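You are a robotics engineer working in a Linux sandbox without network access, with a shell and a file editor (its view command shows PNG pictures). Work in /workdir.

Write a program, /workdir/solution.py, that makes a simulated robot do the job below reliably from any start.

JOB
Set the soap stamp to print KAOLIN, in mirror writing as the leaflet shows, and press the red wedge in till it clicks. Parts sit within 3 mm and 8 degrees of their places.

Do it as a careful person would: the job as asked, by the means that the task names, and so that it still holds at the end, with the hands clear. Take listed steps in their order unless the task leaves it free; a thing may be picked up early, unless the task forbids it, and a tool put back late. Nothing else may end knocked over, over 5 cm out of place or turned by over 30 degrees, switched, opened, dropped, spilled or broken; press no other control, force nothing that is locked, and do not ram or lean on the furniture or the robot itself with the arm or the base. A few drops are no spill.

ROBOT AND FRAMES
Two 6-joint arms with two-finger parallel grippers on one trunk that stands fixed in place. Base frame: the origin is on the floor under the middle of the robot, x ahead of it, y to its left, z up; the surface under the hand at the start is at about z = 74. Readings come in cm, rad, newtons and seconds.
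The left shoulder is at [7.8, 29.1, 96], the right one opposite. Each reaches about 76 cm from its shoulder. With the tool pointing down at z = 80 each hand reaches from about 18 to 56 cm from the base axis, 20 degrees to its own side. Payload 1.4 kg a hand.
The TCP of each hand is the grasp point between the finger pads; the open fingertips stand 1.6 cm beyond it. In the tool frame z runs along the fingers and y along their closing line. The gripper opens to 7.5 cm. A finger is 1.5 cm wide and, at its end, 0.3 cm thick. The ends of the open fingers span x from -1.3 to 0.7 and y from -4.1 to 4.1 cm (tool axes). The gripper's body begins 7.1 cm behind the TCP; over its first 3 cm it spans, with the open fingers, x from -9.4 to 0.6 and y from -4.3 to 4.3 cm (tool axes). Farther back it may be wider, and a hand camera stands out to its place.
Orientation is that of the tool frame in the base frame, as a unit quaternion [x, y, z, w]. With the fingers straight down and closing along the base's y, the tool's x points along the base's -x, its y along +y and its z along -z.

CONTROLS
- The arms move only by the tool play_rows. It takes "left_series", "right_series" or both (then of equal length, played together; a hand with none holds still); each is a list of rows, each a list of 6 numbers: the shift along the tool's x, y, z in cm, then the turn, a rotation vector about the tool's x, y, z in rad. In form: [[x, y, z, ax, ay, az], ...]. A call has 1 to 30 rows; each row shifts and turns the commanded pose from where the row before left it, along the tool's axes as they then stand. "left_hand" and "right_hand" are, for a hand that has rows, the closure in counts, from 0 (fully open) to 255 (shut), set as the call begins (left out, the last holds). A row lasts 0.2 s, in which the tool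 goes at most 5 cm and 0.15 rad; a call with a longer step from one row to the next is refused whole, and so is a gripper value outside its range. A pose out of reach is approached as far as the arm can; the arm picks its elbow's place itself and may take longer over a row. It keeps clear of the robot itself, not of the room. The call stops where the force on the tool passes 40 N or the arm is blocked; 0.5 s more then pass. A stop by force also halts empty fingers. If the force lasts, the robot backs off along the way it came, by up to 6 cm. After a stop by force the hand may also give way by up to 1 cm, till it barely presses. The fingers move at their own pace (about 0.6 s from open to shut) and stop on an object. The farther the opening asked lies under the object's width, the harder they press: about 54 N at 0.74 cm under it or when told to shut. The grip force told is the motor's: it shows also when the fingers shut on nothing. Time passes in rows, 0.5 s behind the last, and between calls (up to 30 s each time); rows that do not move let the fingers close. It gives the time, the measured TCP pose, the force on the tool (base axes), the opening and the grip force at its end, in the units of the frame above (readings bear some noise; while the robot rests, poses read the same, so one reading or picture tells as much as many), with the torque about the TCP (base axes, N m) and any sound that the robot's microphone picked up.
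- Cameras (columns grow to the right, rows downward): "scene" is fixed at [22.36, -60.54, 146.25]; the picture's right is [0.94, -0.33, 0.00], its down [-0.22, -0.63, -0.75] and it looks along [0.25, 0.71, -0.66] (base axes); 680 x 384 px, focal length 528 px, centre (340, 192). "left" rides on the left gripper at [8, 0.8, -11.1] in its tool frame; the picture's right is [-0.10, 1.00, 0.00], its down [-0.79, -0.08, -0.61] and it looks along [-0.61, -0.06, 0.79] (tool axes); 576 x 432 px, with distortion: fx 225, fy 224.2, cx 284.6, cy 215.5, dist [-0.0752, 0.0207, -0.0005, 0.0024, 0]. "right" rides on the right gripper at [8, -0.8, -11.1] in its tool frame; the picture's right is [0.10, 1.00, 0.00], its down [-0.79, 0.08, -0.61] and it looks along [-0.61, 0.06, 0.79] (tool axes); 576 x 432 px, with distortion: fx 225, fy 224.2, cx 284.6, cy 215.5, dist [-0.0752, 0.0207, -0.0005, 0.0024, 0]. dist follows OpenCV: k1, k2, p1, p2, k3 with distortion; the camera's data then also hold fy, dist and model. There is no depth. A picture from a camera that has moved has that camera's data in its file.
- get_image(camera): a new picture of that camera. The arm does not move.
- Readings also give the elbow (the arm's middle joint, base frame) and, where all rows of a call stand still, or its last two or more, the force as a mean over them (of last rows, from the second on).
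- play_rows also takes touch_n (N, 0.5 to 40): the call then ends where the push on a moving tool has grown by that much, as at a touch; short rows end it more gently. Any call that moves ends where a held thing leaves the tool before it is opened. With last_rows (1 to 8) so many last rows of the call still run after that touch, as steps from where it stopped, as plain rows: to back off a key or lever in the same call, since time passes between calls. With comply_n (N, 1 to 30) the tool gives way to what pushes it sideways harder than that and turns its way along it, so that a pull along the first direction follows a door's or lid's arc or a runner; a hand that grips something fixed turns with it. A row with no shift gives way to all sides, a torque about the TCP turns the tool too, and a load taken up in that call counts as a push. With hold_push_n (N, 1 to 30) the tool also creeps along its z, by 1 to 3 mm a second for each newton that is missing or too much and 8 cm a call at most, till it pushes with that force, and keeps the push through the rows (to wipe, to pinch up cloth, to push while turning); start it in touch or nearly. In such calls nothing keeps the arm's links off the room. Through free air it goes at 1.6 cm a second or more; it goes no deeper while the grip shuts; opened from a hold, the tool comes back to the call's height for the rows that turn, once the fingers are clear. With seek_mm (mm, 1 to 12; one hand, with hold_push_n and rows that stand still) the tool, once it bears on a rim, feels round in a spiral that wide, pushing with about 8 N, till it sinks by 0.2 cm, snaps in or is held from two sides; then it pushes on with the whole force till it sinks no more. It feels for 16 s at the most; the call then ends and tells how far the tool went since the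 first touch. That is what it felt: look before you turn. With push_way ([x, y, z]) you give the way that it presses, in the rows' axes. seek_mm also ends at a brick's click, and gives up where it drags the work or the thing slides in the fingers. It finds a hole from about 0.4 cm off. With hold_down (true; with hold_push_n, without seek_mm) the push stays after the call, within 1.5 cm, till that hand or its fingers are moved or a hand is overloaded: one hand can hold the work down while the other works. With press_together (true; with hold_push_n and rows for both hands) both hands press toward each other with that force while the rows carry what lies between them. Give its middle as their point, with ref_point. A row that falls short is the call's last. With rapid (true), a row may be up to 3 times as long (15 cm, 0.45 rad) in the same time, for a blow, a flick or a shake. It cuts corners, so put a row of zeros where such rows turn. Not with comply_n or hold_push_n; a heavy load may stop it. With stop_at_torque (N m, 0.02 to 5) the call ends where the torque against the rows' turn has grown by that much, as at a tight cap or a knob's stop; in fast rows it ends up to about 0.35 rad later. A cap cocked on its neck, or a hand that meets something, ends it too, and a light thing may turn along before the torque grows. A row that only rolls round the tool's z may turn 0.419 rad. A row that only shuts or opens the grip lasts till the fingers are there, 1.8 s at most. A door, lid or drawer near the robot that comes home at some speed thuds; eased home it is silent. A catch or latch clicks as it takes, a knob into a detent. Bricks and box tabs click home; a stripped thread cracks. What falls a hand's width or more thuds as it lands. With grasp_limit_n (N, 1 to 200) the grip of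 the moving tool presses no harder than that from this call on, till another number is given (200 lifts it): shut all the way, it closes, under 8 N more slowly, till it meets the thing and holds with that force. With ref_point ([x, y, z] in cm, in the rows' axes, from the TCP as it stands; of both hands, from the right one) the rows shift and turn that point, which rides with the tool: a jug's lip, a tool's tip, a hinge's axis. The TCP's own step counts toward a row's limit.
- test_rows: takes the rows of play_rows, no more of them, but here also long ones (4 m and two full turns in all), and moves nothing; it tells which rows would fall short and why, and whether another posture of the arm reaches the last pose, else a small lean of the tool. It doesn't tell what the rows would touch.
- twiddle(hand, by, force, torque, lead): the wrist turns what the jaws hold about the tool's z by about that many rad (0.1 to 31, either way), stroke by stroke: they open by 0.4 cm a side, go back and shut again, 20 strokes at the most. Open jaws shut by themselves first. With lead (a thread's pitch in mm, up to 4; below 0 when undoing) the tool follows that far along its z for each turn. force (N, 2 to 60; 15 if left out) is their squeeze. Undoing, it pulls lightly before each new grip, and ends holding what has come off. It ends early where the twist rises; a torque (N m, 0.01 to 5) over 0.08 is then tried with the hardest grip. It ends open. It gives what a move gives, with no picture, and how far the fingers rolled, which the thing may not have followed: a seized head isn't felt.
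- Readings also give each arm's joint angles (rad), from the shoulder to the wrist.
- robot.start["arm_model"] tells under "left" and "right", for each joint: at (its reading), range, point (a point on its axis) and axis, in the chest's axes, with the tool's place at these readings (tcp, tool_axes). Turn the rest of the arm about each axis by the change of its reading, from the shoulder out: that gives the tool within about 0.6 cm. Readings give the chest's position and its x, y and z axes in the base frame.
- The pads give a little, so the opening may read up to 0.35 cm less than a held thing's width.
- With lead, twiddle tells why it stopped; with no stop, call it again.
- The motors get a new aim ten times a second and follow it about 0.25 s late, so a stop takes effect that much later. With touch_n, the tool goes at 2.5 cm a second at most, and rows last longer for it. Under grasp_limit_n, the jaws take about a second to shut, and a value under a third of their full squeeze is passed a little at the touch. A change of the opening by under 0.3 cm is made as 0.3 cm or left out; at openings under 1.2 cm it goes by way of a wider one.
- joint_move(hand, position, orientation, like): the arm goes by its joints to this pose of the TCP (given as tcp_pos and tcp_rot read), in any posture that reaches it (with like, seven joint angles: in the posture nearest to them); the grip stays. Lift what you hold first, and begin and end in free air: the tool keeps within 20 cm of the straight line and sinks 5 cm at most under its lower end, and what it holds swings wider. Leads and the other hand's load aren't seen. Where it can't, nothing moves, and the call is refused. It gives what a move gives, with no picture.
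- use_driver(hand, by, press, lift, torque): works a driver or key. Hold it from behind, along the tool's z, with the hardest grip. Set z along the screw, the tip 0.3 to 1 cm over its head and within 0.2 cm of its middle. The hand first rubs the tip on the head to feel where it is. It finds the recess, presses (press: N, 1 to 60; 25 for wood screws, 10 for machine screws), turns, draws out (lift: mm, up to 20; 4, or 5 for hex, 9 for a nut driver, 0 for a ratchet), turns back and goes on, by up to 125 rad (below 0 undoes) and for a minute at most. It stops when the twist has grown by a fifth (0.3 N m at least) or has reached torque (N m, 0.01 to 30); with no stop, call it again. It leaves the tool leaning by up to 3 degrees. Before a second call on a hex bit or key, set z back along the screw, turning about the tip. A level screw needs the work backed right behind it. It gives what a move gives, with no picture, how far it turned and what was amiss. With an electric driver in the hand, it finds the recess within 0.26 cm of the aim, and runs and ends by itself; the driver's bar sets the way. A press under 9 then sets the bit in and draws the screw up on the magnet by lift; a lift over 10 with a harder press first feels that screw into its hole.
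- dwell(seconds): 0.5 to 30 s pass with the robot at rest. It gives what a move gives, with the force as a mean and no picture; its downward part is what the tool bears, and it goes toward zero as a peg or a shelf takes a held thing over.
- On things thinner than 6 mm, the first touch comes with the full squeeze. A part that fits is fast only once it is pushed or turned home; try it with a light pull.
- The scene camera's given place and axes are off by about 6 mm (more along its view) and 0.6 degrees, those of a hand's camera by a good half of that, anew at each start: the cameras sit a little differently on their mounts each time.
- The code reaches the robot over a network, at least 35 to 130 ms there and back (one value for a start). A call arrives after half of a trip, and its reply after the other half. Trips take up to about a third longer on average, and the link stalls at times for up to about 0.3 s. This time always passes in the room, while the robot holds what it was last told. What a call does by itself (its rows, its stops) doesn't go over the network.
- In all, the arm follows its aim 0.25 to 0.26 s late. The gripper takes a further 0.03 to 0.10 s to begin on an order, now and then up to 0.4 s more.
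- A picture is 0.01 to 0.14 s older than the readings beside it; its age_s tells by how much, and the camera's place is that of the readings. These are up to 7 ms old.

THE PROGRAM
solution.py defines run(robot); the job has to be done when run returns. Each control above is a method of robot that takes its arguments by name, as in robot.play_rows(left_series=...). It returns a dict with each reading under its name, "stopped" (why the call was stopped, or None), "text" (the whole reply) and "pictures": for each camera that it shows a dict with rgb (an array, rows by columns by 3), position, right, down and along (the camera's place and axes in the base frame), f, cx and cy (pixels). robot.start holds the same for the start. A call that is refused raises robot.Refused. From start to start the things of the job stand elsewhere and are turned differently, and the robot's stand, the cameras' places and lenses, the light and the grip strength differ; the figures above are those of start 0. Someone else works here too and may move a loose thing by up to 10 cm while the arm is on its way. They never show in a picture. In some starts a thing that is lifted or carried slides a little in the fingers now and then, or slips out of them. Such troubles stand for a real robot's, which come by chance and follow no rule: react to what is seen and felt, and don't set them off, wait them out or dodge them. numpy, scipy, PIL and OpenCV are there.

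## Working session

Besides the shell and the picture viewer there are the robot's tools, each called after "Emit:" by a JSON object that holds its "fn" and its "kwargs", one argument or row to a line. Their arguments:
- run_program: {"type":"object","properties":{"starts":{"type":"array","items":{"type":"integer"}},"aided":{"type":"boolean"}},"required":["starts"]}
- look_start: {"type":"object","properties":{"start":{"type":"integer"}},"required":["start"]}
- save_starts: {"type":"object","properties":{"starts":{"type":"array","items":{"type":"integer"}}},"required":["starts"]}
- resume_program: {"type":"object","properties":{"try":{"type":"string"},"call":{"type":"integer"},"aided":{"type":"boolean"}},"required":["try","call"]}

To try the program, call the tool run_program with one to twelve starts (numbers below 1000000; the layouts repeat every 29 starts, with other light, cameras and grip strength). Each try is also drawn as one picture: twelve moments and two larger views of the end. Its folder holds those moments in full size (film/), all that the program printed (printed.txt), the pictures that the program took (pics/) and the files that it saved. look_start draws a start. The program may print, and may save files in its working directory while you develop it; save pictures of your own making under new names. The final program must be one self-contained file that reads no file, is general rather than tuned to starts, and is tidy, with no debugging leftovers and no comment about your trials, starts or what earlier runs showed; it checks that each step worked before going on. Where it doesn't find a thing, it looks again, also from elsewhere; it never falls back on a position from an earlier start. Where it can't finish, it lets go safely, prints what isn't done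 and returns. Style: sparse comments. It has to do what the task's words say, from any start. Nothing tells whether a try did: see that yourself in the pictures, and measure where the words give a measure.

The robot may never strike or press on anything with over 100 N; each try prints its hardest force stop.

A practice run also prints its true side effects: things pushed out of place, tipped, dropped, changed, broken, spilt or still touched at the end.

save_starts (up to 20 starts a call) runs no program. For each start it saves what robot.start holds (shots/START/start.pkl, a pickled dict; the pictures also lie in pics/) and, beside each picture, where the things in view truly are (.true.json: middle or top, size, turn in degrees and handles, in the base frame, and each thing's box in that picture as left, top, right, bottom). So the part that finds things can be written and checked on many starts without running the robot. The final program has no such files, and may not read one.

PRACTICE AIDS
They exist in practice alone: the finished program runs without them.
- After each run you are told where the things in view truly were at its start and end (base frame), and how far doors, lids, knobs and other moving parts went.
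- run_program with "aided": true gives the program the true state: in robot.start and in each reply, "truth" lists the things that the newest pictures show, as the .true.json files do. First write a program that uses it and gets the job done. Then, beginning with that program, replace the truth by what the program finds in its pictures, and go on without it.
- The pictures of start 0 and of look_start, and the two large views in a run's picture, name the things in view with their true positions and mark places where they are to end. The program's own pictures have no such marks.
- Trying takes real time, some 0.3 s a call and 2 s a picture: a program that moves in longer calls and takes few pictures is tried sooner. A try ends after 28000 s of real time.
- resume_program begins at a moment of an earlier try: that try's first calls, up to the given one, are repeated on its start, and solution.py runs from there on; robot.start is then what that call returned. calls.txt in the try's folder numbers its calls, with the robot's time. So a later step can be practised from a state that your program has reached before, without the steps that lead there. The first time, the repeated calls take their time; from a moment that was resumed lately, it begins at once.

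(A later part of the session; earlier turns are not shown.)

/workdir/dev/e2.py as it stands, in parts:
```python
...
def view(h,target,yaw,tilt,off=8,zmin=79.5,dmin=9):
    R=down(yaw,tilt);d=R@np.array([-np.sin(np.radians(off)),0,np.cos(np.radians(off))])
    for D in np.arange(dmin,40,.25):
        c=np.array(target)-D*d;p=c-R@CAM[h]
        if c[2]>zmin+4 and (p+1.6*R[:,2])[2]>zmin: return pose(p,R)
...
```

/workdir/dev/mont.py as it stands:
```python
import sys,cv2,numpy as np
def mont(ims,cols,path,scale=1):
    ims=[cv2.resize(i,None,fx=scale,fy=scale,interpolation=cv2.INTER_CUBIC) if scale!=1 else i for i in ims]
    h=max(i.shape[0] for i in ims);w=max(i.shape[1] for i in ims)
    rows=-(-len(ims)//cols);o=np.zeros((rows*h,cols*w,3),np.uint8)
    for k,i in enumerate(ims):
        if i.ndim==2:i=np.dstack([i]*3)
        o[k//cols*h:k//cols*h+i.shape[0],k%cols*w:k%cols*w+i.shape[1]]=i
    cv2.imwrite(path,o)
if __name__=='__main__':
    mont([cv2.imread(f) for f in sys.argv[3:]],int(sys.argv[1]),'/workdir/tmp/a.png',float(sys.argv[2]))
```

View /workdir/tmp/a.png

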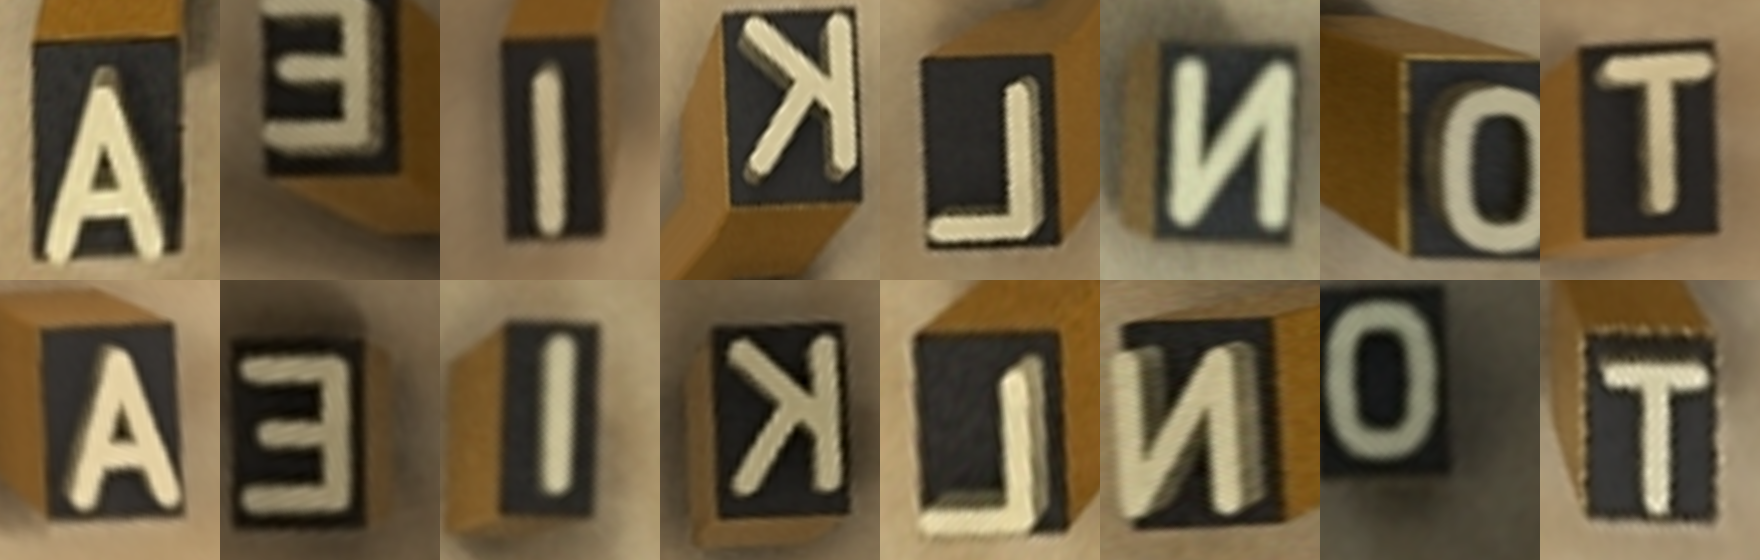

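```bash
mkdir -p /workdir/src; cd /workdir; cat > src/p1_geom.py <<'EOF'
"""Sets the soap stamp to print KAOLIN and locks it with the red wedge.

Lengths are in cm, angles in rad, and a pose is a 4x4 matrix. The holder's x runs along its
channel toward the red end; a part's x is its width, y the letter's up, z its height.
"""
from dataclasses import dataclass, field
from functools import lru_cache
from itertools import product

import cv2
import numpy as np
from scipy import ndimage
from scipy.spatial.transform import Rotation

inv = np.linalg.inv
norm = np.linalg.norm
deg = np.radians
UP = np.array([0.0, 0.0, 1.0])
HANDS = ("left", "right")
SIDE = {"left": 1, "right": -1}


# ---------------------------------------------------------------- poses

def turn(vector):
    return cv2.Rodrigues(np.asarray(vector, float))[0]


def turn_of(R):
    return Rotation.from_matrix(R[:3, :3]).as_rotvec()


def pose(position=(0, 0, 0), R=None):
    T = np.eye(4)
    T[:3, 3] = position
    if R is not None:
        T[:3, :3] = R
    return T


def step(x):
    return pose(x[:3], turn(x[3:6]))


def step_between(A, B):
    D = inv(A) @ B
    return np.r_[D[:3, 3], turn_of(D)]


def spin(angle):
    return pose(R=turn([0, 0, angle]))


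def apply(T, points):
    return np.asarray(points, float) @ T[:3, :3].T + T[:3, 3]


def heading(T):
    return np.arctan2(T[1, 0], T[0, 0])


def wrap(angle, period=2 * np.pi):
    return (angle + period / 2) % period - period / 2


def jacobian(function, x, h=1e-4):
    y = function(x)
    return np.stack([(function(x + h * e) - y) / h for e in np.eye(len(x))], -1)


def facing(yaw, tilt):
    """Tool axes: fingers down, the camera behind, tipped forward by tilt and turned by yaw."""
    return turn([0, 0, yaw]) @ turn([0, np.pi - tilt, 0])


# ---------------------------------------------------------------- arms

UPPER_ARM, FOREARM, CRANK = 26.4, np.hypot(24.5, 6.0), np.arctan2(6.0, 24.5)
SHOULDER_OUT, WRIST_LINK = 2.0, 7.405
TCP_IN_WRIST = np.array([4.4, 0.0, 16.62])
JOINT_LOW = np.array([-2.5, -1.53, 0.36, -1.53, -1.53, -2.05])
JOINT_HIGH = np.array([2.5, 2.05, 3.05, 1.53, 1.53, 2.05])


def forward(base, q):
    """Joints: base, shoulder, elbow, wrist pitch, wrist yaw, wrist roll."""
    fore = q[1] + q[2] - CRANK
    wrist = np.array([SHOULDER_OUT + UPPER_ARM * np.sin(q[1]) + FOREARM * np.sin(fore), 0,
                      UPPER_ARM * np.cos(q[1]) + FOREARM * np.cos(fore)])
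    R = turn([0, q[1] + q[2] + q[3], 0])
    wrist += WRIST_LINK * R[:, 2]
    R = R @ turn([q[4], 0, 0]) @ turn([0, 0, q[5]])
    return pose(base, turn([0, 0, q[0]])) @ pose(wrist + R @ TCP_IN_WRIST, R)


def inverse(base, T):
    """Joints for one pose or a stack of them; an arm too short comes out overstretched."""
    R = T[..., :3, :3]
    w = T[..., :3, 3] - R @ TCP_IN_WRIST - base
    swing = np.arctan2(w[..., 1], w[..., 0])
    c, s = np.cos(swing)[..., None], np.sin(swing)[..., None]
    out, across = c * R[..., 0, :] + s * R[..., 1, :], c * R[..., 1, :] - s * R[..., 0, :]
    pitch = np.arctan2(out[..., 2], R[..., 2, 2]) % (2 * np.pi)
    r = np.hypot(w[..., 0], w[..., 1]) - WRIST_LINK * np.sin(pitch) - SHOULDER_OUT
    z = w[..., 2] - WRIST_LINK * np.cos(pitch)
    bend = np.arccos(np.clip((r * r + z * z - UPPER_ARM ** 2 - FOREARM ** 2)
                             / (2 * UPPER_ARM * FOREARM), -1, 1))
    lean = np.arctan2(r, z) - np.arctan2(FOREARM * np.sin(bend), UPPER_ARM + FOREARM * np.cos(bend))
    return np.stack([swing, lean, bend + CRANK, pitch - lean - bend - CRANK,
                     -np.arcsin(np.clip(across[..., 2], -1, 1)),
                     np.arctan2(across[..., 0], across[..., 1])], -1)


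def joint_room(q):
    return np.minimum(q - JOINT_LOW, JOINT_HIGH - q).min(-1)


# ---------------------------------------------------------------- parts

WEDGE, HOLDER = "wedge", "holder"
ORDER = ("N", "I", "L", "O", "A", "K", WEDGE)
SYMMETRIC = ("N", "I", "O", WEDGE)
STROKES = {
    "N": [[(-1, 1), (-1, -1), (1, 1), (1, -1)]],
    "I": [[(0, 1), (0, -1)]],
    "L": [[(1, 1), (1, -1), (-1, -1)]],
    "O": [[(-.5, 1), (.5, 1), (1, .6), (1, -.6), (.5, -1), (-.5, -1), (-1, -.6), (-1, .6), (-.5, 1)]],
    "A": [[(-1, -1), (0, 1), (1, -1)], [(-.65, -.35), (.65, -.35)]],
    "K": [[(1, 1), (1, -1)], [(-1, 1), (1, -.2)], [(.3, .2), (-1, -1)]],
    "E": [[(-1, 1), (1, 1), (1, -1), (-1, -1)], [(1, 0), (-.6, 0)]],
    "T": [[(-1, 1), (1, 1)], [(0, 1), (0, -1)]],
}
GLYPH_HALF, STROKE_RADIUS = np.array([0.42, 0.68]), 0.13
RELIEF = 0.2
SIZE = {name: np.array([1.0 if name == "I" else 1.4, 2.0, 2.4]) for name in STROKES}
SIZE[WEDGE] = np.array([1.4, 2.0, 2.1])
WEDGE_FOOT = np.array([0.25, 0.1, 0.45])

BASE_HALF, BASE_TOP = np.array([6.3, 2.6]), 2.0
FRAME_HALF, FRAME_FOOT, RIM = np.array([5.5, 1.82]), 2.6, 3.6
MOUTH_HALF, FLOOR = np.array([4.84, 1.15]), 2.7
CHANNEL_HALF = 4.7
STRIPE, PATCH = (4.95, 5.41, 1.58), (3.42, 4.58, 0.88)


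def box_corners(half, low, high):
    return np.array([(x * half[0], y * half[1], z) for z in (low, high)
                     for x, y in ((-1, -1), (1, -1), (1, 1), (-1, 1))])


@lru_cache(None)
def solid(name):
    """Corners about the part's middle, and its faces, anticlockwise from outside, top first."""
    half = SIZE[name] / 2
    if name == WEDGE:
        corners = np.r_[box_corners(half[:2] - WEDGE_FOOT[:2], -half[2], 0)[:4],
                        box_corners(half, WEDGE_FOOT[2] - half[2], half[2])]
    else:
        corners = box_corners(half, -half[2], half[2] - RELIEF)
    top = len(corners) - 4
    sides = [(k + i, k + (i + 1) % 4, k + 4 + (i + 1) % 4, k + 4 + i)
             for k in range(0, top, 4) for i in range(4)]
    return corners, np.array([range(top, top + 4), (3, 2, 1, 0)] + sides)


def outline(name):
    if name == HOLDER:
        return np.r_[box_corners(BASE_HALF, 0, FRAME_FOOT), box_corners(FRAME_HALF, FRAME_FOOT, RIM)]
    return box_corners(SIZE[name] / 2, -SIZE[name][2] / 2, SIZE[name][2] / 2)


def glyph_distance(name, x, y):
    best = np.inf
    for line in STROKES[name]:
        points = np.array(line) * GLYPH_HALF
        for a, b in zip(points, points[1:]):
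            d = b - a
            t = np.clip(((x - a[0]) * d[0] + (y - a[1]) * d[1]) / (d @ d), 0, 1)
            best = np.minimum(best, np.hypot(x - a[0] - t * d[0], y - a[1] - t * d[1]))
    return best - STROKE_RADIUS
EOF
cat > src/p2_vision.py <<'EOF'


# ---------------------------------------------------------------- pictures

class View:
    """A hand camera's picture, its colours divided by the table's."""

    def __init__(self, picture):
        self.focal = np.array([picture["f"], picture.get("fy", picture["f"])])
        self.centre = np.array([picture["cx"], picture["cy"]])
        self.dist = np.array(picture.get("dist", np.zeros(5)), float)
        self.read_pose = pose(picture["position"],
                              np.array([picture["right"], picture["down"], picture["along"]]).T)
        rgb = picture["rgb"].astype(np.float32) + 2
        self.shape = rgb.shape[:2]
        r, g, b = rgb[:self.shape[0] // 2:3, ::3].reshape(-1, 3).T
        woody = (r > g) & (r < 1.4 * g) & (b < 0.92 * g) & (b > 0.55 * g) & (g > 45)
        if woody.sum() < 50:
            woody[:] = True
        tint = np.array([np.median((r / g)[woody]), 1, np.median((b / g)[woody])])
        self.image = rgb / (tint * np.median(g[woody])).astype(np.float32)
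        self.hidden = np.zeros(self.shape, np.uint8)

    def project(self, points):
        depth = np.maximum(points[..., 2], 0.05)
        x, y = np.clip(points[..., 0] / depth, -3, 3), np.clip(points[..., 1] / depth, -3, 3)
        k1, k2, p1, p2, k3 = self.dist
        r = x * x + y * y
        s = 1 + r * (k1 + r * (k2 + r * k3))
        return np.stack([x * s + 2 * p1 * x * y + p2 * (r + 2 * x * x),
                         y * s + p1 * (r + 2 * y * y) + 2 * p2 * x * y], -1) * self.focal + self.centre

    def ray(self, pixel):
        K = np.array([[self.focal[0], 0, self.centre[0]], [0, self.focal[1], self.centre[1]], [0, 0, 1]])
        return np.r_[cv2.undistortPoints(np.array([[pixel]], float), K, self.dist).ravel(), 1]

    def sample(self, pixels, image=None, outside=0.0):
        pixels = pixels.astype(np.float32)
        return cv2.remap(self.image if image is None else image, pixels[..., 0], pixels[..., 1],
                         cv2.INTER_LINEAR, borderValue=(outside,) * 4)

    def plane(self, M, xs, ys):
        """The pixels of a grid in the xy plane of M."""
        x, y = np.meshgrid(xs, ys)
        return self.project(apply(M, np.stack([x, y, 0 * x], -1)))

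    def cover(self, mask, points, grow=0):
        hull = cv2.convexHull(np.round(np.clip(self.project(points), -2000, 2000)).astype(np.int32))
        cv2.fillConvexPoly(mask, hull, 1)
        if grow:
            cv2.polylines(mask, [hull], True, 1, 2 * grow)
        return mask

    def free(self, pixels, mask=None):
        u, v = np.round(pixels[..., 0]).astype(int), np.round(pixels[..., 1]).astype(int)
        inside = (u > 2) & (v > 2) & (u < self.shape[1] - 3) & (v < self.shape[0] - 3)
        mask = self.hidden if mask is None else mask
        return inside & (mask[v * inside, u * inside] == 0)


@dataclass
class Fit:
    pose: np.ndarray
    cost: float
    information: np.ndarray = None
    offset: np.ndarray = None


def solve_step(J, r, prior, moved):
    information, gradient = J.T @ J, J.T @ r
    return np.linalg.solve(information + prior, gradient - prior @ moved), information, gradient


def settle_fit(M, cost, information, gradient):
    information = information + 1e-2 * np.eye(6)
    return Fit(M, cost, information, np.linalg.solve(information, gradient))


# ---------------------------------------------------------------- blocks in a picture

TEXEL = 0.03
TINTS = {"face": (0.27, 0.32, 0.45), "letter": (1.05, 1.2, 1.3), "flank": (0.55, 0.6, 0.6),
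         "ochre": (0.7, 0.55, 0.2), "red": (0.7, 0.22, 0.28)}
COLOUR_AXES = np.array([[0.35, 0.35, 0.35], [0.9, -0.9, 0], [0.35, 0.35, -0.7]], np.float32).T


@lru_cache(None)
def glyph_texture(name):
    x, y = np.meshgrid(np.arange(-25, 26) * TEXEL, np.arange(-35, 36) * TEXEL)
    return np.clip(0.5 - glyph_distance(name, x, y) / (1.5 * TEXEL), 0, 1).astype(np.float32)


class Patch:
    """Compares the picture round one block with a drawing of that block."""

    def __init__(self, view, name, M, margin=6, mask=None):
        self.view = view
        pixels = view.project(apply(M, outline(name)))
        self.low = np.maximum(np.floor(pixels.min(0)).astype(int) - margin, 0)
        high = np.minimum(np.ceil(pixels.max(0)).astype(int) + margin + 1, view.shape[::-1])
        window = np.s_[self.low[1]:high[1], self.low[0]:high[0]]
        self.image = view.image[window]
        self.open = ((view.hidden if mask is None else mask)[window] == 0).astype(np.float32)
        self.size = self.image.shape[1::-1]
        self.u, self.v = (np.arange(n, dtype=np.float32) for n in self.size)

    def polygon(self, corners):
        edge = np.roll(corners, -1, 0) - corners
        edge /= norm(edge, axis=1, keepdims=True) + 1e-6
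        e, c = edge[:, :, None, None], corners[:, :, None, None]
        depth = (self.u - c[:, 0]) * e[:, 1] - (self.v[:, None] - c[:, 1]) * e[:, 0]
        inside = np.clip(depth + 0.5, 0, 1)
        return np.maximum(inside[0] + inside[2] - 1, 0) * np.maximum(inside[1] + inside[3] - 1, 0)

    def glyph(self, name, M, z):
        corners = box_corners((25 * TEXEL, 35 * TEXEL), z, z)[:4]
        pixels = (self.view.project(apply(M, corners)) - self.low) * 3 + 1
        H = cv2.getPerspectiveTransform(np.float32([(0, 0), (50, 0), (50, 70), (0, 70)]), np.float32(pixels))
        return cv2.warpPerspective(glyph_texture(name), H, (3 * self.size[0], 3 * self.size[1]))

    def layers(self, name, M):
        """How much of each pixel every face covers, then the letter's top and its flanks."""
        corners, faces = solid(name)
        points = apply(M, corners)
        pixels = (self.view.project(points) - self.low).astype(np.float32)
        a, b, c = (points[faces[:, i]] for i in range(3))
        shown = (np.cross(b - a, c - b) * a).sum(1) < 0
        out = np.zeros((*self.size[::-1], len(faces) + 2), np.float32)
        for k in np.flatnonzero(shown):
            out[..., k] = self.polygon(pixels[faces[k]])
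        if name != WEDGE and shown[0]:
            top, middle, foot = (self.glyph(name, M, SIZE[name][2] / 2 - RELIEF * k) for k in (0, 0.5, 1))
            whole = cv2.resize(np.maximum(np.maximum(top, middle), foot), self.size, interpolation=cv2.INTER_AREA)
            out *= (1 - whole)[..., None]
            out[..., -2] = cv2.resize(top, self.size, interpolation=cv2.INTER_AREA)
            out[..., -1] = whole - out[..., -2]
        return cv2.GaussianBlur(out, (5, 5), 0.7)

    def explain(self, name, layers, weight):
        """The backdrop and the colours that fit these layers best."""
        body = layers.sum(2)
        around = (body < 0.02).astype(np.float32) + 1e-6
        near, far = (cv2.GaussianBlur(np.dstack([self.image * around[..., None], around]), (0, 0), s)
                     for s in (1.5, 5))
        mix = near + 0.02 * far
        backdrop = mix[..., :3] / mix[..., 3:]
        n = layers.shape[2]
        tints = ["red"] * n if name == WEDGE else ["face"] + ["ochre"] * (n - 3) + ["letter", "flank"]
        usual = np.array([TINTS[t] for t in tints], np.float32)
        A = layers.reshape(-1, n) * weight.reshape(-1, 1)
        b = (self.image - backdrop * (1 - body)[..., None]).reshape(-1, 3) * weight.reshape(-1, 1)
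        guess = A @ usual
        usual = usual * np.clip((guess * b).sum() / ((guess * guess).sum() + 1e-6), 0.2, 2)
        hold = 1.0 + 0.004 * body.sum()
        colours = np.linalg.solve(A.T @ A + hold * np.eye(n), A.T @ b + hold * usual).astype(np.float32)
        return backdrop, colours, usual

    @staticmethod
    def paint(layers, backdrop, colours):
        return layers @ colours + backdrop * (1 - layers.sum(2, keepdims=True))

    def fit(self, name, M, prior, rounds=7):
        start, weight = M, self.open
        pixel = norm(M[:3, 3]) / self.view.focal[0]
        nudges = np.array([0.2, 0.2, 0.2, 0.15, 0.15, 0.15]) * pixel
        for k in range(rounds):
            layers = self.layers(name, M)
            backdrop, colours, usual = self.explain(name, layers, weight)
            drawn = self.paint(layers, backdrop, colours)
            level = float(usual[0, 0] / TINTS["red" if name == WEDGE else "face"][0])
            error = (self.image - drawn) @ COLOUR_AXES / level
            square = (error ** 2).sum(2)
            weight = self.open / np.sqrt(1 + square / (0.3 if k < 2 else 0.12) ** 2)
            J = np.stack([(self.paint(self.layers(name, M @ step(h * e)), backdrop, colours) - drawn)
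                          @ COLOUR_AXES / (h * level) for h, e in zip(nudges, np.eye(6))], -1)
            scale = weight[..., None] / 0.15
            x, information, gradient = solve_step((J * scale[..., None]).reshape(-1, 6).astype(float),
                                                  (error * scale).ravel(), prior, step_between(start, M))
            size = max(norm(x[:3]), norm(x[3:])) / pixel
            if k == rounds - 1 or (size < 0.1 and k > 1):
                break
            M = M @ step(x * min(1, 3 / size))
        body = layers.sum(2) * self.open
        off_colour = ((colours - usual) @ COLOUR_AXES / level)[:, 1:]
        self.total = (self.open * np.log1p(square / 0.1 ** 2)).sum()
        seen = cv2.dilate(body, np.ones((3, 3))) * self.open
        cost = ((seen * np.minimum(square, 0.3)).sum() + (layers * self.open[..., None]).sum((0, 1))
                @ (off_colour ** 2).sum(1)) / (seen.sum() + 1e-6)
        self.colours, self.level, self.drawn, self.layer_area = colours, level, drawn, layers.sum((0, 1))
        return settle_fit(M, float(np.sqrt(cost)), information, gradient)


LETTER_GRID, LETTER_TURNS = 0.1, deg(np.arange(0, 360, 6))


@lru_cache(None)
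def letter_templates():
    axis = np.arange(-11, 12) * LETTER_GRID
    gx, gy = np.meshgrid(axis, axis)
    keys, shapes, masks = [], [], []
    for name, angle in product(STROKES, LETTER_TURNS):
        if name in SYMMETRIC and angle >= np.pi:
            continue
        x, y = gx * np.cos(angle) + gy * np.sin(angle), gy * np.cos(angle) - gx * np.sin(angle)
        mask = ((abs(x) < SIZE[name][0] / 2 - 0.05) & (abs(y) < 0.93)).ravel().astype(float)
        shape = np.clip(0.5 - glyph_distance(name, x, y) / 0.24, 0, 1).ravel()
        shape = (shape - shape @ mask / mask.sum()) * mask
        keys.append((name, angle))
        shapes.append(shape / norm(shape))
        masks.append(mask)
    return keys, np.array(shapes, np.float32), np.array(masks, np.float32)


def letter_guesses(view, M, reach=9, most=5):
    """Likely (name, pose) of a letter block standing near M, a level frame at a block's middle."""
    keys, shapes, masks = letter_templates()
    axis = np.arange(-11 - reach, 12 + reach) * LETTER_GRID
    top = view.sample(view.plane(M @ pose((0, 0, 1.17)), axis, axis), outside=1.0)[..., 2]
    windows = np.lib.stride_tricks.sliding_window_view(np.ascontiguousarray(top), (23, 23)).reshape(-1, 529)
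    count = masks.sum(1)
    spread = np.maximum(windows ** 2 @ masks.T - (windows @ masks.T) ** 2 / count, 0)
    score = windows @ shapes.T / np.sqrt(spread + 0.01 * count)
    guesses = []
    for k in np.argsort(-score.max(0))[:120]:
        name, angle = keys[k]
        if score[:, k].max() < max(0.4, score.max() - 0.2) or len(guesses) == most:
            break
        period = np.pi if name in SYMMETRIC else 2 * np.pi
        if all(name != n or abs(wrap(angle - a, period)) > 0.5 for n, a, _ in guesses):
            row, column = divmod(score[:, k].argmax(), 2 * reach + 1)
            shift = ((column - reach) * LETTER_GRID, (row - reach) * LETTER_GRID, 0)
            guesses.append((name, angle, M @ pose(shift) @ spin(angle)))
    return [(name, guess) for name, _, guess in guesses]
EOF
cat > dev/lib.py <<'EOF'
import glob,pickle,sys,time,json
sys.path.insert(0,'/workdir/dev')
from mont import mont
for _f in sorted(glob.glob('/workdir/src/p*.py')): exec(compile(open(_f).read(),_f,'exec'))
np.set_printoptions(precision=3,suppress=True,linewidth=170)
def short(n): return 'wedge' if 'wedge' in n else 'holder' if n=='stamp holder' else n.split()[1].upper() if n.startswith('letter') else None
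def truth_poses(tr):
    o={}
    for t in tr or []:
        n=short(t['name'])
        if n:o[n]=pose([*t['centre'][:2],74 if n=='holder' else 74+SIZE[n][2]/2])@spin(deg(t['yaw']))
    return o
def show(im): return np.clip(im*np.array([185,155,110.]),0,255).astype(np.uint8)[...,::-1]
def pics(pat):
    for f in sorted(glob.glob('/workdir/runs/'+pat+'/log.pkl')):
        for i,l in enumerate(pickle.load(open(f,'rb'))['pics']):
            if l['cam']!='scene': l['run']=f.split('/')[-2];l['i']=i;yield l
EOF
cat > dev/t1.py <<'EOF'
from lib import *
o=[];S=[]
prior=np.diag(1/np.array([1,1,.6,.05,.05,.5])**2)
for l in list(pics('005*'))+list(pics('009*')):
    v=View(l['pic'])
    for n,B in truth_poses(l['truth']).items():
        if n=='holder':continue
        M=inv(v.read_pose)@B;u=v.project(M[:3,3])
        if not(30<u[1]<150 and 40<u[0]<530 and norm(M[:3,3])<19):continue
        if n==WEDGE:
            ax=np.arange(-2.5,2.5,.1);a=v.sample(v.plane(M,ax,ax));m=(a[...,0]>1.6*a[...,1])
            if m.sum()<50:continue
            ys,xs=np.nonzero(m);G=[(n,M@pose((ax[xs].mean(),ax[ys].mean(),0)))]
        else: G=[g for g in letter_guesses(v,M,reach=20,most=8) if g[0]==n]
        if not G:print('none',n,l['run'],l['i']);continue
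        t=time.time();P=Patch(v,n,G[0][1]);f=P.fit(n,G[0][1],prior,12)
        S.append((l['pic'],n,f.pose,f.cost))
        if len(S)%4==0:
            print(n,round(f.cost,3),round(time.time()-t,3),np.sqrt(np.diag(inv(f.information))),round(P.level,2))
            o.append(cv2.resize(np.vstack([show(P.image),show(P.drawn),show(.7+2*(P.image-P.drawn))]),(150,450),interpolation=cv2.INTER_CUBIC))
pickle.dump(S,open('tmp/close.pkl','wb'));print(len(S))
mont(o[:24],12,'tmp/a.png')
EOF
OMP_NUM_THREADS=1 python3 dev/t1.py | tail -32
```

```text
I 0.114 0.119 [0.006 0.014 0.029 0.005 0.005 0.004] 0.97
T 0.109 0.071 [0.017 0.006 0.041 0.006 0.007 0.005] 0.99
E 0.141 0.046 [0.012 0.006 0.034 0.005 0.009 0.004] 0.78
wedge 0.106 0.044 [0.013 0.011 0.049 0.013 0.009 0.008] 1.22
wedge 0.06 0.036 [0.008 0.013 0.084 0.012 0.01  0.008] 0.97
none E 005_start0 30
L 0.113 0.117 [0.007 0.037 0.023 0.004 0.003 0.004] 1.04
E 0.114 0.102 [0.015 0.024 0.027 0.005 0.005 0.007] 0.99
L 0.161 0.084 [0.023 0.014 0.07  0.012 0.013 0.008] 0.86
E 0.132 0.086 [0.016 0.024 0.035 0.006 0.007 0.007] 1.02
N 0.102 0.084 [0.01  0.04  0.029 0.008 0.005 0.006] 1.14
A 0.091 0.052 [0.04  0.008 0.046 0.007 0.007 0.008] 1.06
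O 0.122 0.086 [0.008 0.013 0.026 0.005 0.007 0.005] 0.77
A 0.142 0.05 [0.016 0.01  0.069 0.008 0.009 0.006] 1.09
N 0.119 0.055 [0.016 0.009 0.02  0.003 0.004 0.005] 1.08
K 0.105 0.163 [0.009 0.008 0.018 0.003 0.003 0.003] 0.94
N 0.097 0.094 [0.006 0.01  0.01  0.004 0.003 0.004] 1.1
N 0.108 0.051 [0.011 0.015 0.019 0.006 0.005 0.006] 1.14
wedge 0.093 0.042 [0.01  0.014 0.078 0.012 0.013 0.007] 1.42
E 0.097 0.086 [0.017 0.016 0.02  0.004 0.005 0.008] 1.16
I 0.086 0.043 [0.008 0.052 0.063 0.007 0.007 0.005] 1.04
83
```

View /workdir/tmp/a.png

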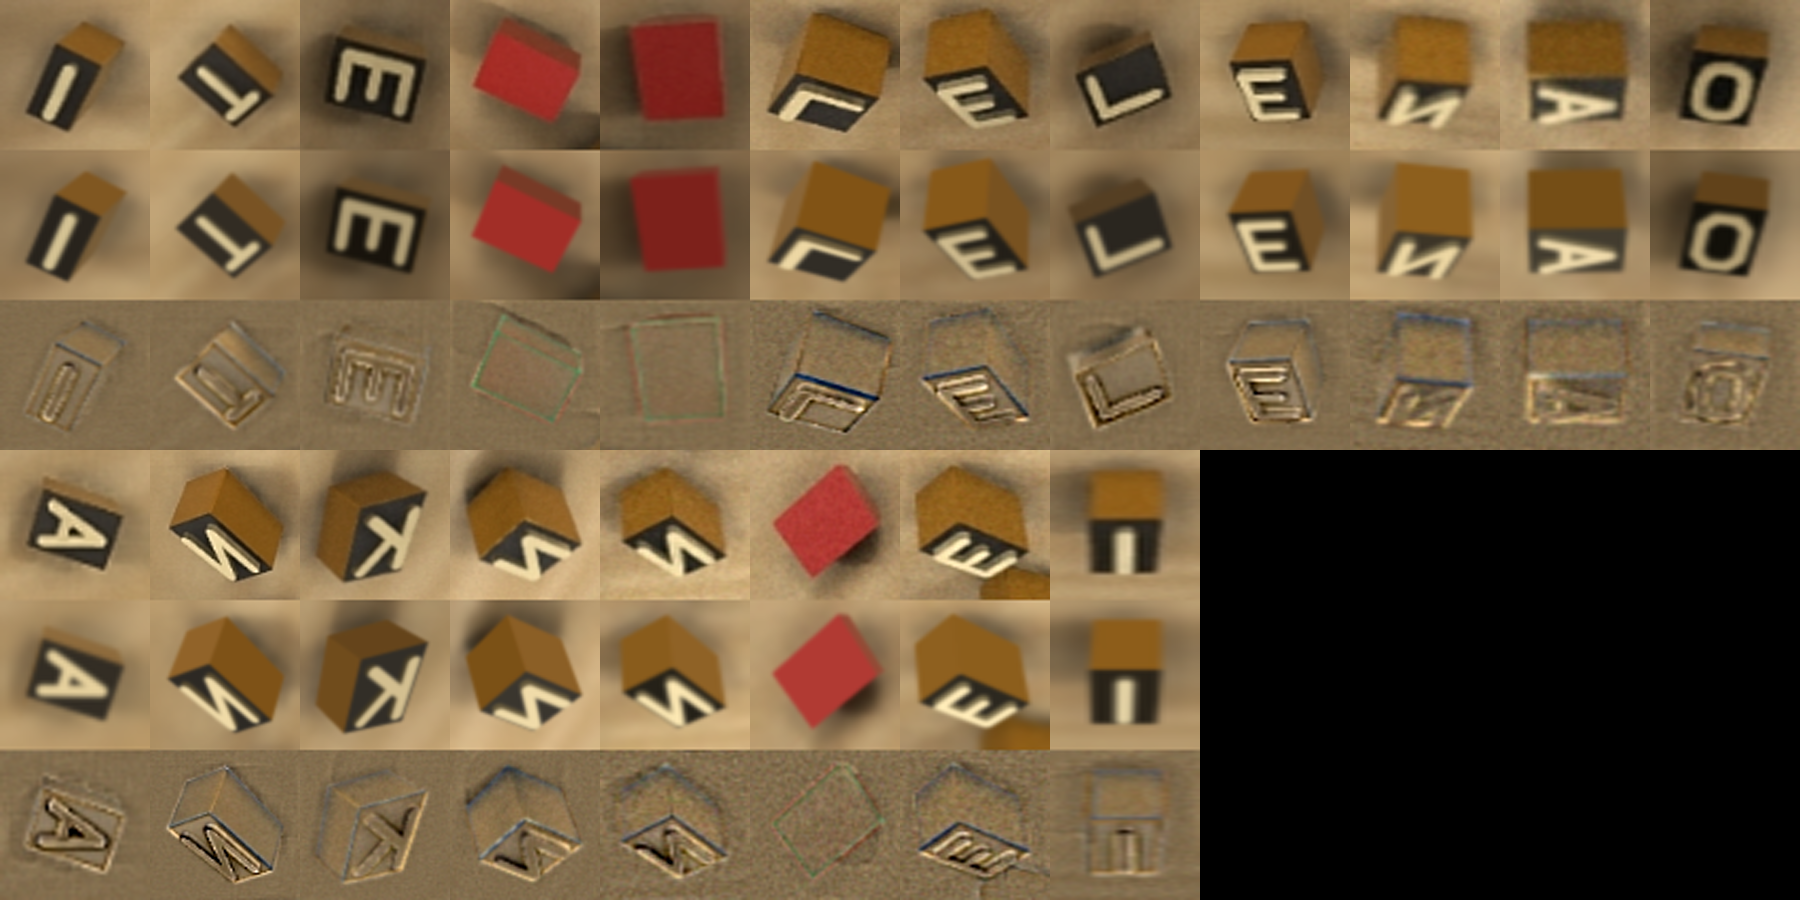

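```bash
cd /workdir; ls; ls dev src runs; cat src/p1_geom.py
```

```text
dev
pics
runs
shots
solution.py
src
start0
tmp
dev:
an4.py
e1.py
e2.py
e3.py
e4.py
e5.py
fit0.py
fit1.py
gl0.py
kin0.py
lib.py
mont.py
t1.py
xlib.py

runs:
003_start4
004_start0
005_start0
006_start0
007_start0
008_start1
008_start20
008_start26
008_start4
008_start7
008_start9
009_start1
009_start20
009_start4
009_start7

src:
p1_geom.py
p2_vision.py
"""Sets the soap stamp to print KAOLIN and locks it with the red wedge.

Lengths are in cm, angles in rad, and a pose is a 4x4 matrix. The holder's x runs along its
channel toward the red end; a part's x is its width, y the letter's up, z its height.
"""
from dataclasses import dataclass, field
from functools import lru_cache
from itertools import product

import cv2
import numpy as np
from scipy import ndimage
from scipy.spatial.transform import Rotation

inv = np.linalg.inv
norm = np.linalg.norm
deg = np.radians
UP = np.array([0.0, 0.0, 1.0])
HANDS = ("left", "right")
SIDE = {"left": 1, "right": -1}


# ---------------------------------------------------------------- poses

def turn(vector):
    return cv2.Rodrigues(np.asarray(vector, float))[0]


def turn_of(R):
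    return Rotation.from_matrix(R[:3, :3]).as_rotvec()


def pose(position=(0, 0, 0), R=None):
    T = np.eye(4)
    T[:3, 3] = position
    if R is not None:
        T[:3, :3] = R
    return T


def step(x):
    return pose(x[:3], turn(x[3:6]))


def step_between(A, B):
    D = inv(A) @ B
    return np.r_[D[:3, 3], turn_of(D)]


def spin(angle):
    return pose(R=turn([0, 0, angle]))


def apply(T, points):
    return np.asarray(points, float) @ T[:3, :3].T + T[:3, 3]


def heading(T):
    return np.arctan2(T[1, 0], T[0, 0])


def wrap(angle, period=2 * np.pi):
    return (angle + period / 2) % period - period / 2


def jacobian(function, x, h=1e-4):
    y = function(x)
    return np.stack([(function(x + h * e) - y) / h for e in np.eye(len(x))], -1)


def facing(yaw, tilt):
    """Tool axes: fingers down, the camera behind, tipped forward by tilt and turned by yaw."""
    return turn([0, 0, yaw]) @ turn([0, np.pi - tilt, 0])


# ---------------------------------------------------------------- arms

UPPER_ARM, FOREARM, CRANK = 26.4, np.hypot(24.5, 6.0), np.arctan2(6.0, 24.5)
SHOULDER_OUT, WRIST_LINK = 2.0, 7.405
TCP_IN_WRIST = np.array([4.4, 0.0, 16.62])
JOINT_LOW = np.array([-2.5, -1.53, 0.36, -1.53, -1.53, -2.05])
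JOINT_HIGH = np.array([2.5, 2.05, 3.05, 1.53, 1.53, 2.05])


def forward(base, q):
    """Joints: base, shoulder, elbow, wrist pitch, wrist yaw, wrist roll."""
    fore = q[1] + q[2] - CRANK
    wrist = np.array([SHOULDER_OUT + UPPER_ARM * np.sin(q[1]) + FOREARM * np.sin(fore), 0,
                      UPPER_ARM * np.cos(q[1]) + FOREARM * np.cos(fore)])
    R = turn([0, q[1] + q[2] + q[3], 0])
    wrist += WRIST_LINK * R[:, 2]
    R = R @ turn([q[4], 0, 0]) @ turn([0, 0, q[5]])
    return pose(base, turn([0, 0, q[0]])) @ pose(wrist + R @ TCP_IN_WRIST, R)


def inverse(base, T):
    """Joints for one pose or a stack of them; an arm too short comes out overstretched."""
    R = T[..., :3, :3]
    w = T[..., :3, 3] - R @ TCP_IN_WRIST - base
    swing = np.arctan2(w[..., 1], w[..., 0])
    c, s = np.cos(swing)[..., None], np.sin(swing)[..., None]
    out, across = c * R[..., 0, :] + s * R[..., 1, :], c * R[..., 1, :] - s * R[..., 0, :]
    pitch = np.arctan2(out[..., 2], R[..., 2, 2]) % (2 * np.pi)
    r = np.hypot(w[..., 0], w[..., 1]) - WRIST_LINK * np.sin(pitch) - SHOULDER_OUT
    z = w[..., 2] - WRIST_LINK * np.cos(pitch)
    bend = np.arccos(np.clip((r * r + z * z - UPPER_ARM ** 2 - FOREARM ** 2)
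                             / (2 * UPPER_ARM * FOREARM), -1, 1))
    lean = np.arctan2(r, z) - np.arctan2(FOREARM * np.sin(bend), UPPER_ARM + FOREARM * np.cos(bend))
    return np.stack([swing, lean, bend + CRANK, pitch - lean - bend - CRANK,
                     -np.arcsin(np.clip(across[..., 2], -1, 1)),
                     np.arctan2(across[..., 0], across[..., 1])], -1)


def joint_room(q):
    return np.minimum(q - JOINT_LOW, JOINT_HIGH - q).min(-1)


# ---------------------------------------------------------------- parts

WEDGE, HOLDER = "wedge", "holder"
ORDER = ("N", "I", "L", "O", "A", "K", WEDGE)
SYMMETRIC = ("N", "I", "O", WEDGE)
STROKES = {
    "N": [[(-1, 1), (-1, -1), (1, 1), (1, -1)]],
    "I": [[(0, 1), (0, -1)]],
    "L": [[(1, 1), (1, -1), (-1, -1)]],
    "O": [[(-.5, 1), (.5, 1), (1, .6), (1, -.6), (.5, -1), (-.5, -1), (-1, -.6), (-1, .6), (-.5, 1)]],
    "A": [[(-1, -1), (0, 1), (1, -1)], [(-.65, -.35), (.65, -.35)]],
    "K": [[(1, 1), (1, -1)], [(-1, 1), (1, -.2)], [(.3, .2), (-1, -1)]],
    "E": [[(-1, 1), (1, 1), (1, -1), (-1, -1)], [(1, 0), (-.6, 0)]],
    "T": [[(-1, 1), (1, 1)], [(0, 1), (0, -1)]],
}
GLYPH_HALF, STROKE_RADIUS = np.array([0.42, 0.68]), 0.13
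RELIEF = 0.2
SIZE = {name: np.array([1.0 if name == "I" else 1.4, 2.0, 2.4]) for name in STROKES}
SIZE[WEDGE] = np.array([1.4, 2.0, 2.1])
WEDGE_FOOT = np.array([0.25, 0.1, 0.45])

BASE_HALF, BASE_TOP = np.array([6.3, 2.6]), 2.0
FRAME_HALF, FRAME_FOOT, RIM = np.array([5.5, 1.82]), 2.6, 3.6
MOUTH_HALF, FLOOR = np.array([4.84, 1.15]), 2.7
CHANNEL_HALF = 4.7
STRIPE, PATCH = (4.95, 5.41, 1.58), (3.42, 4.58, 0.88)


def box_corners(half, low, high):
    return np.array([(x * half[0], y * half[1], z) for z in (low, high)
                     for x, y in ((-1, -1), (1, -1), (1, 1), (-1, 1))])


@lru_cache(None)
def solid(name):
    """Corners about the part's middle, and its faces, anticlockwise from outside, top first."""
    half = SIZE[name] / 2
    if name == WEDGE:
        corners = np.r_[box_corners(half[:2] - WEDGE_FOOT[:2], -half[2], 0)[:4],
                        box_corners(half, WEDGE_FOOT[2] - half[2], half[2])]
    else:
        corners = box_corners(half, -half[2], half[2] - RELIEF)
    top = len(corners) - 4
    sides = [(k + i, k + (i + 1) % 4, k + 4 + (i + 1) % 4, k + 4 + i)
             for k in range(0, top, 4) for i in range(4)]
    return corners, np.array([range(top, top + 4), (3, 2, 1, 0)] + sides)


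def outline(name):
    if name == HOLDER:
        return np.r_[box_corners(BASE_HALF, 0, FRAME_FOOT), box_corners(FRAME_HALF, FRAME_FOOT, RIM)]
    return box_corners(SIZE[name] / 2, -SIZE[name][2] / 2, SIZE[name][2] / 2)


def glyph_distance(name, x, y):
    best = np.inf
    for line in STROKES[name]:
        points = np.array(line) * GLYPH_HALF
            d = b - a
            t = np.clip(((x - a[0]) * d[0] + (y - a[1]) * d[1]) / (d @ d), 0, 1)
            best = np.minimum(best, np.hypot(x - a[0] - t * d[0], y - a[1] - t * d[1]))
    return best - STROKE_RADIUS
```

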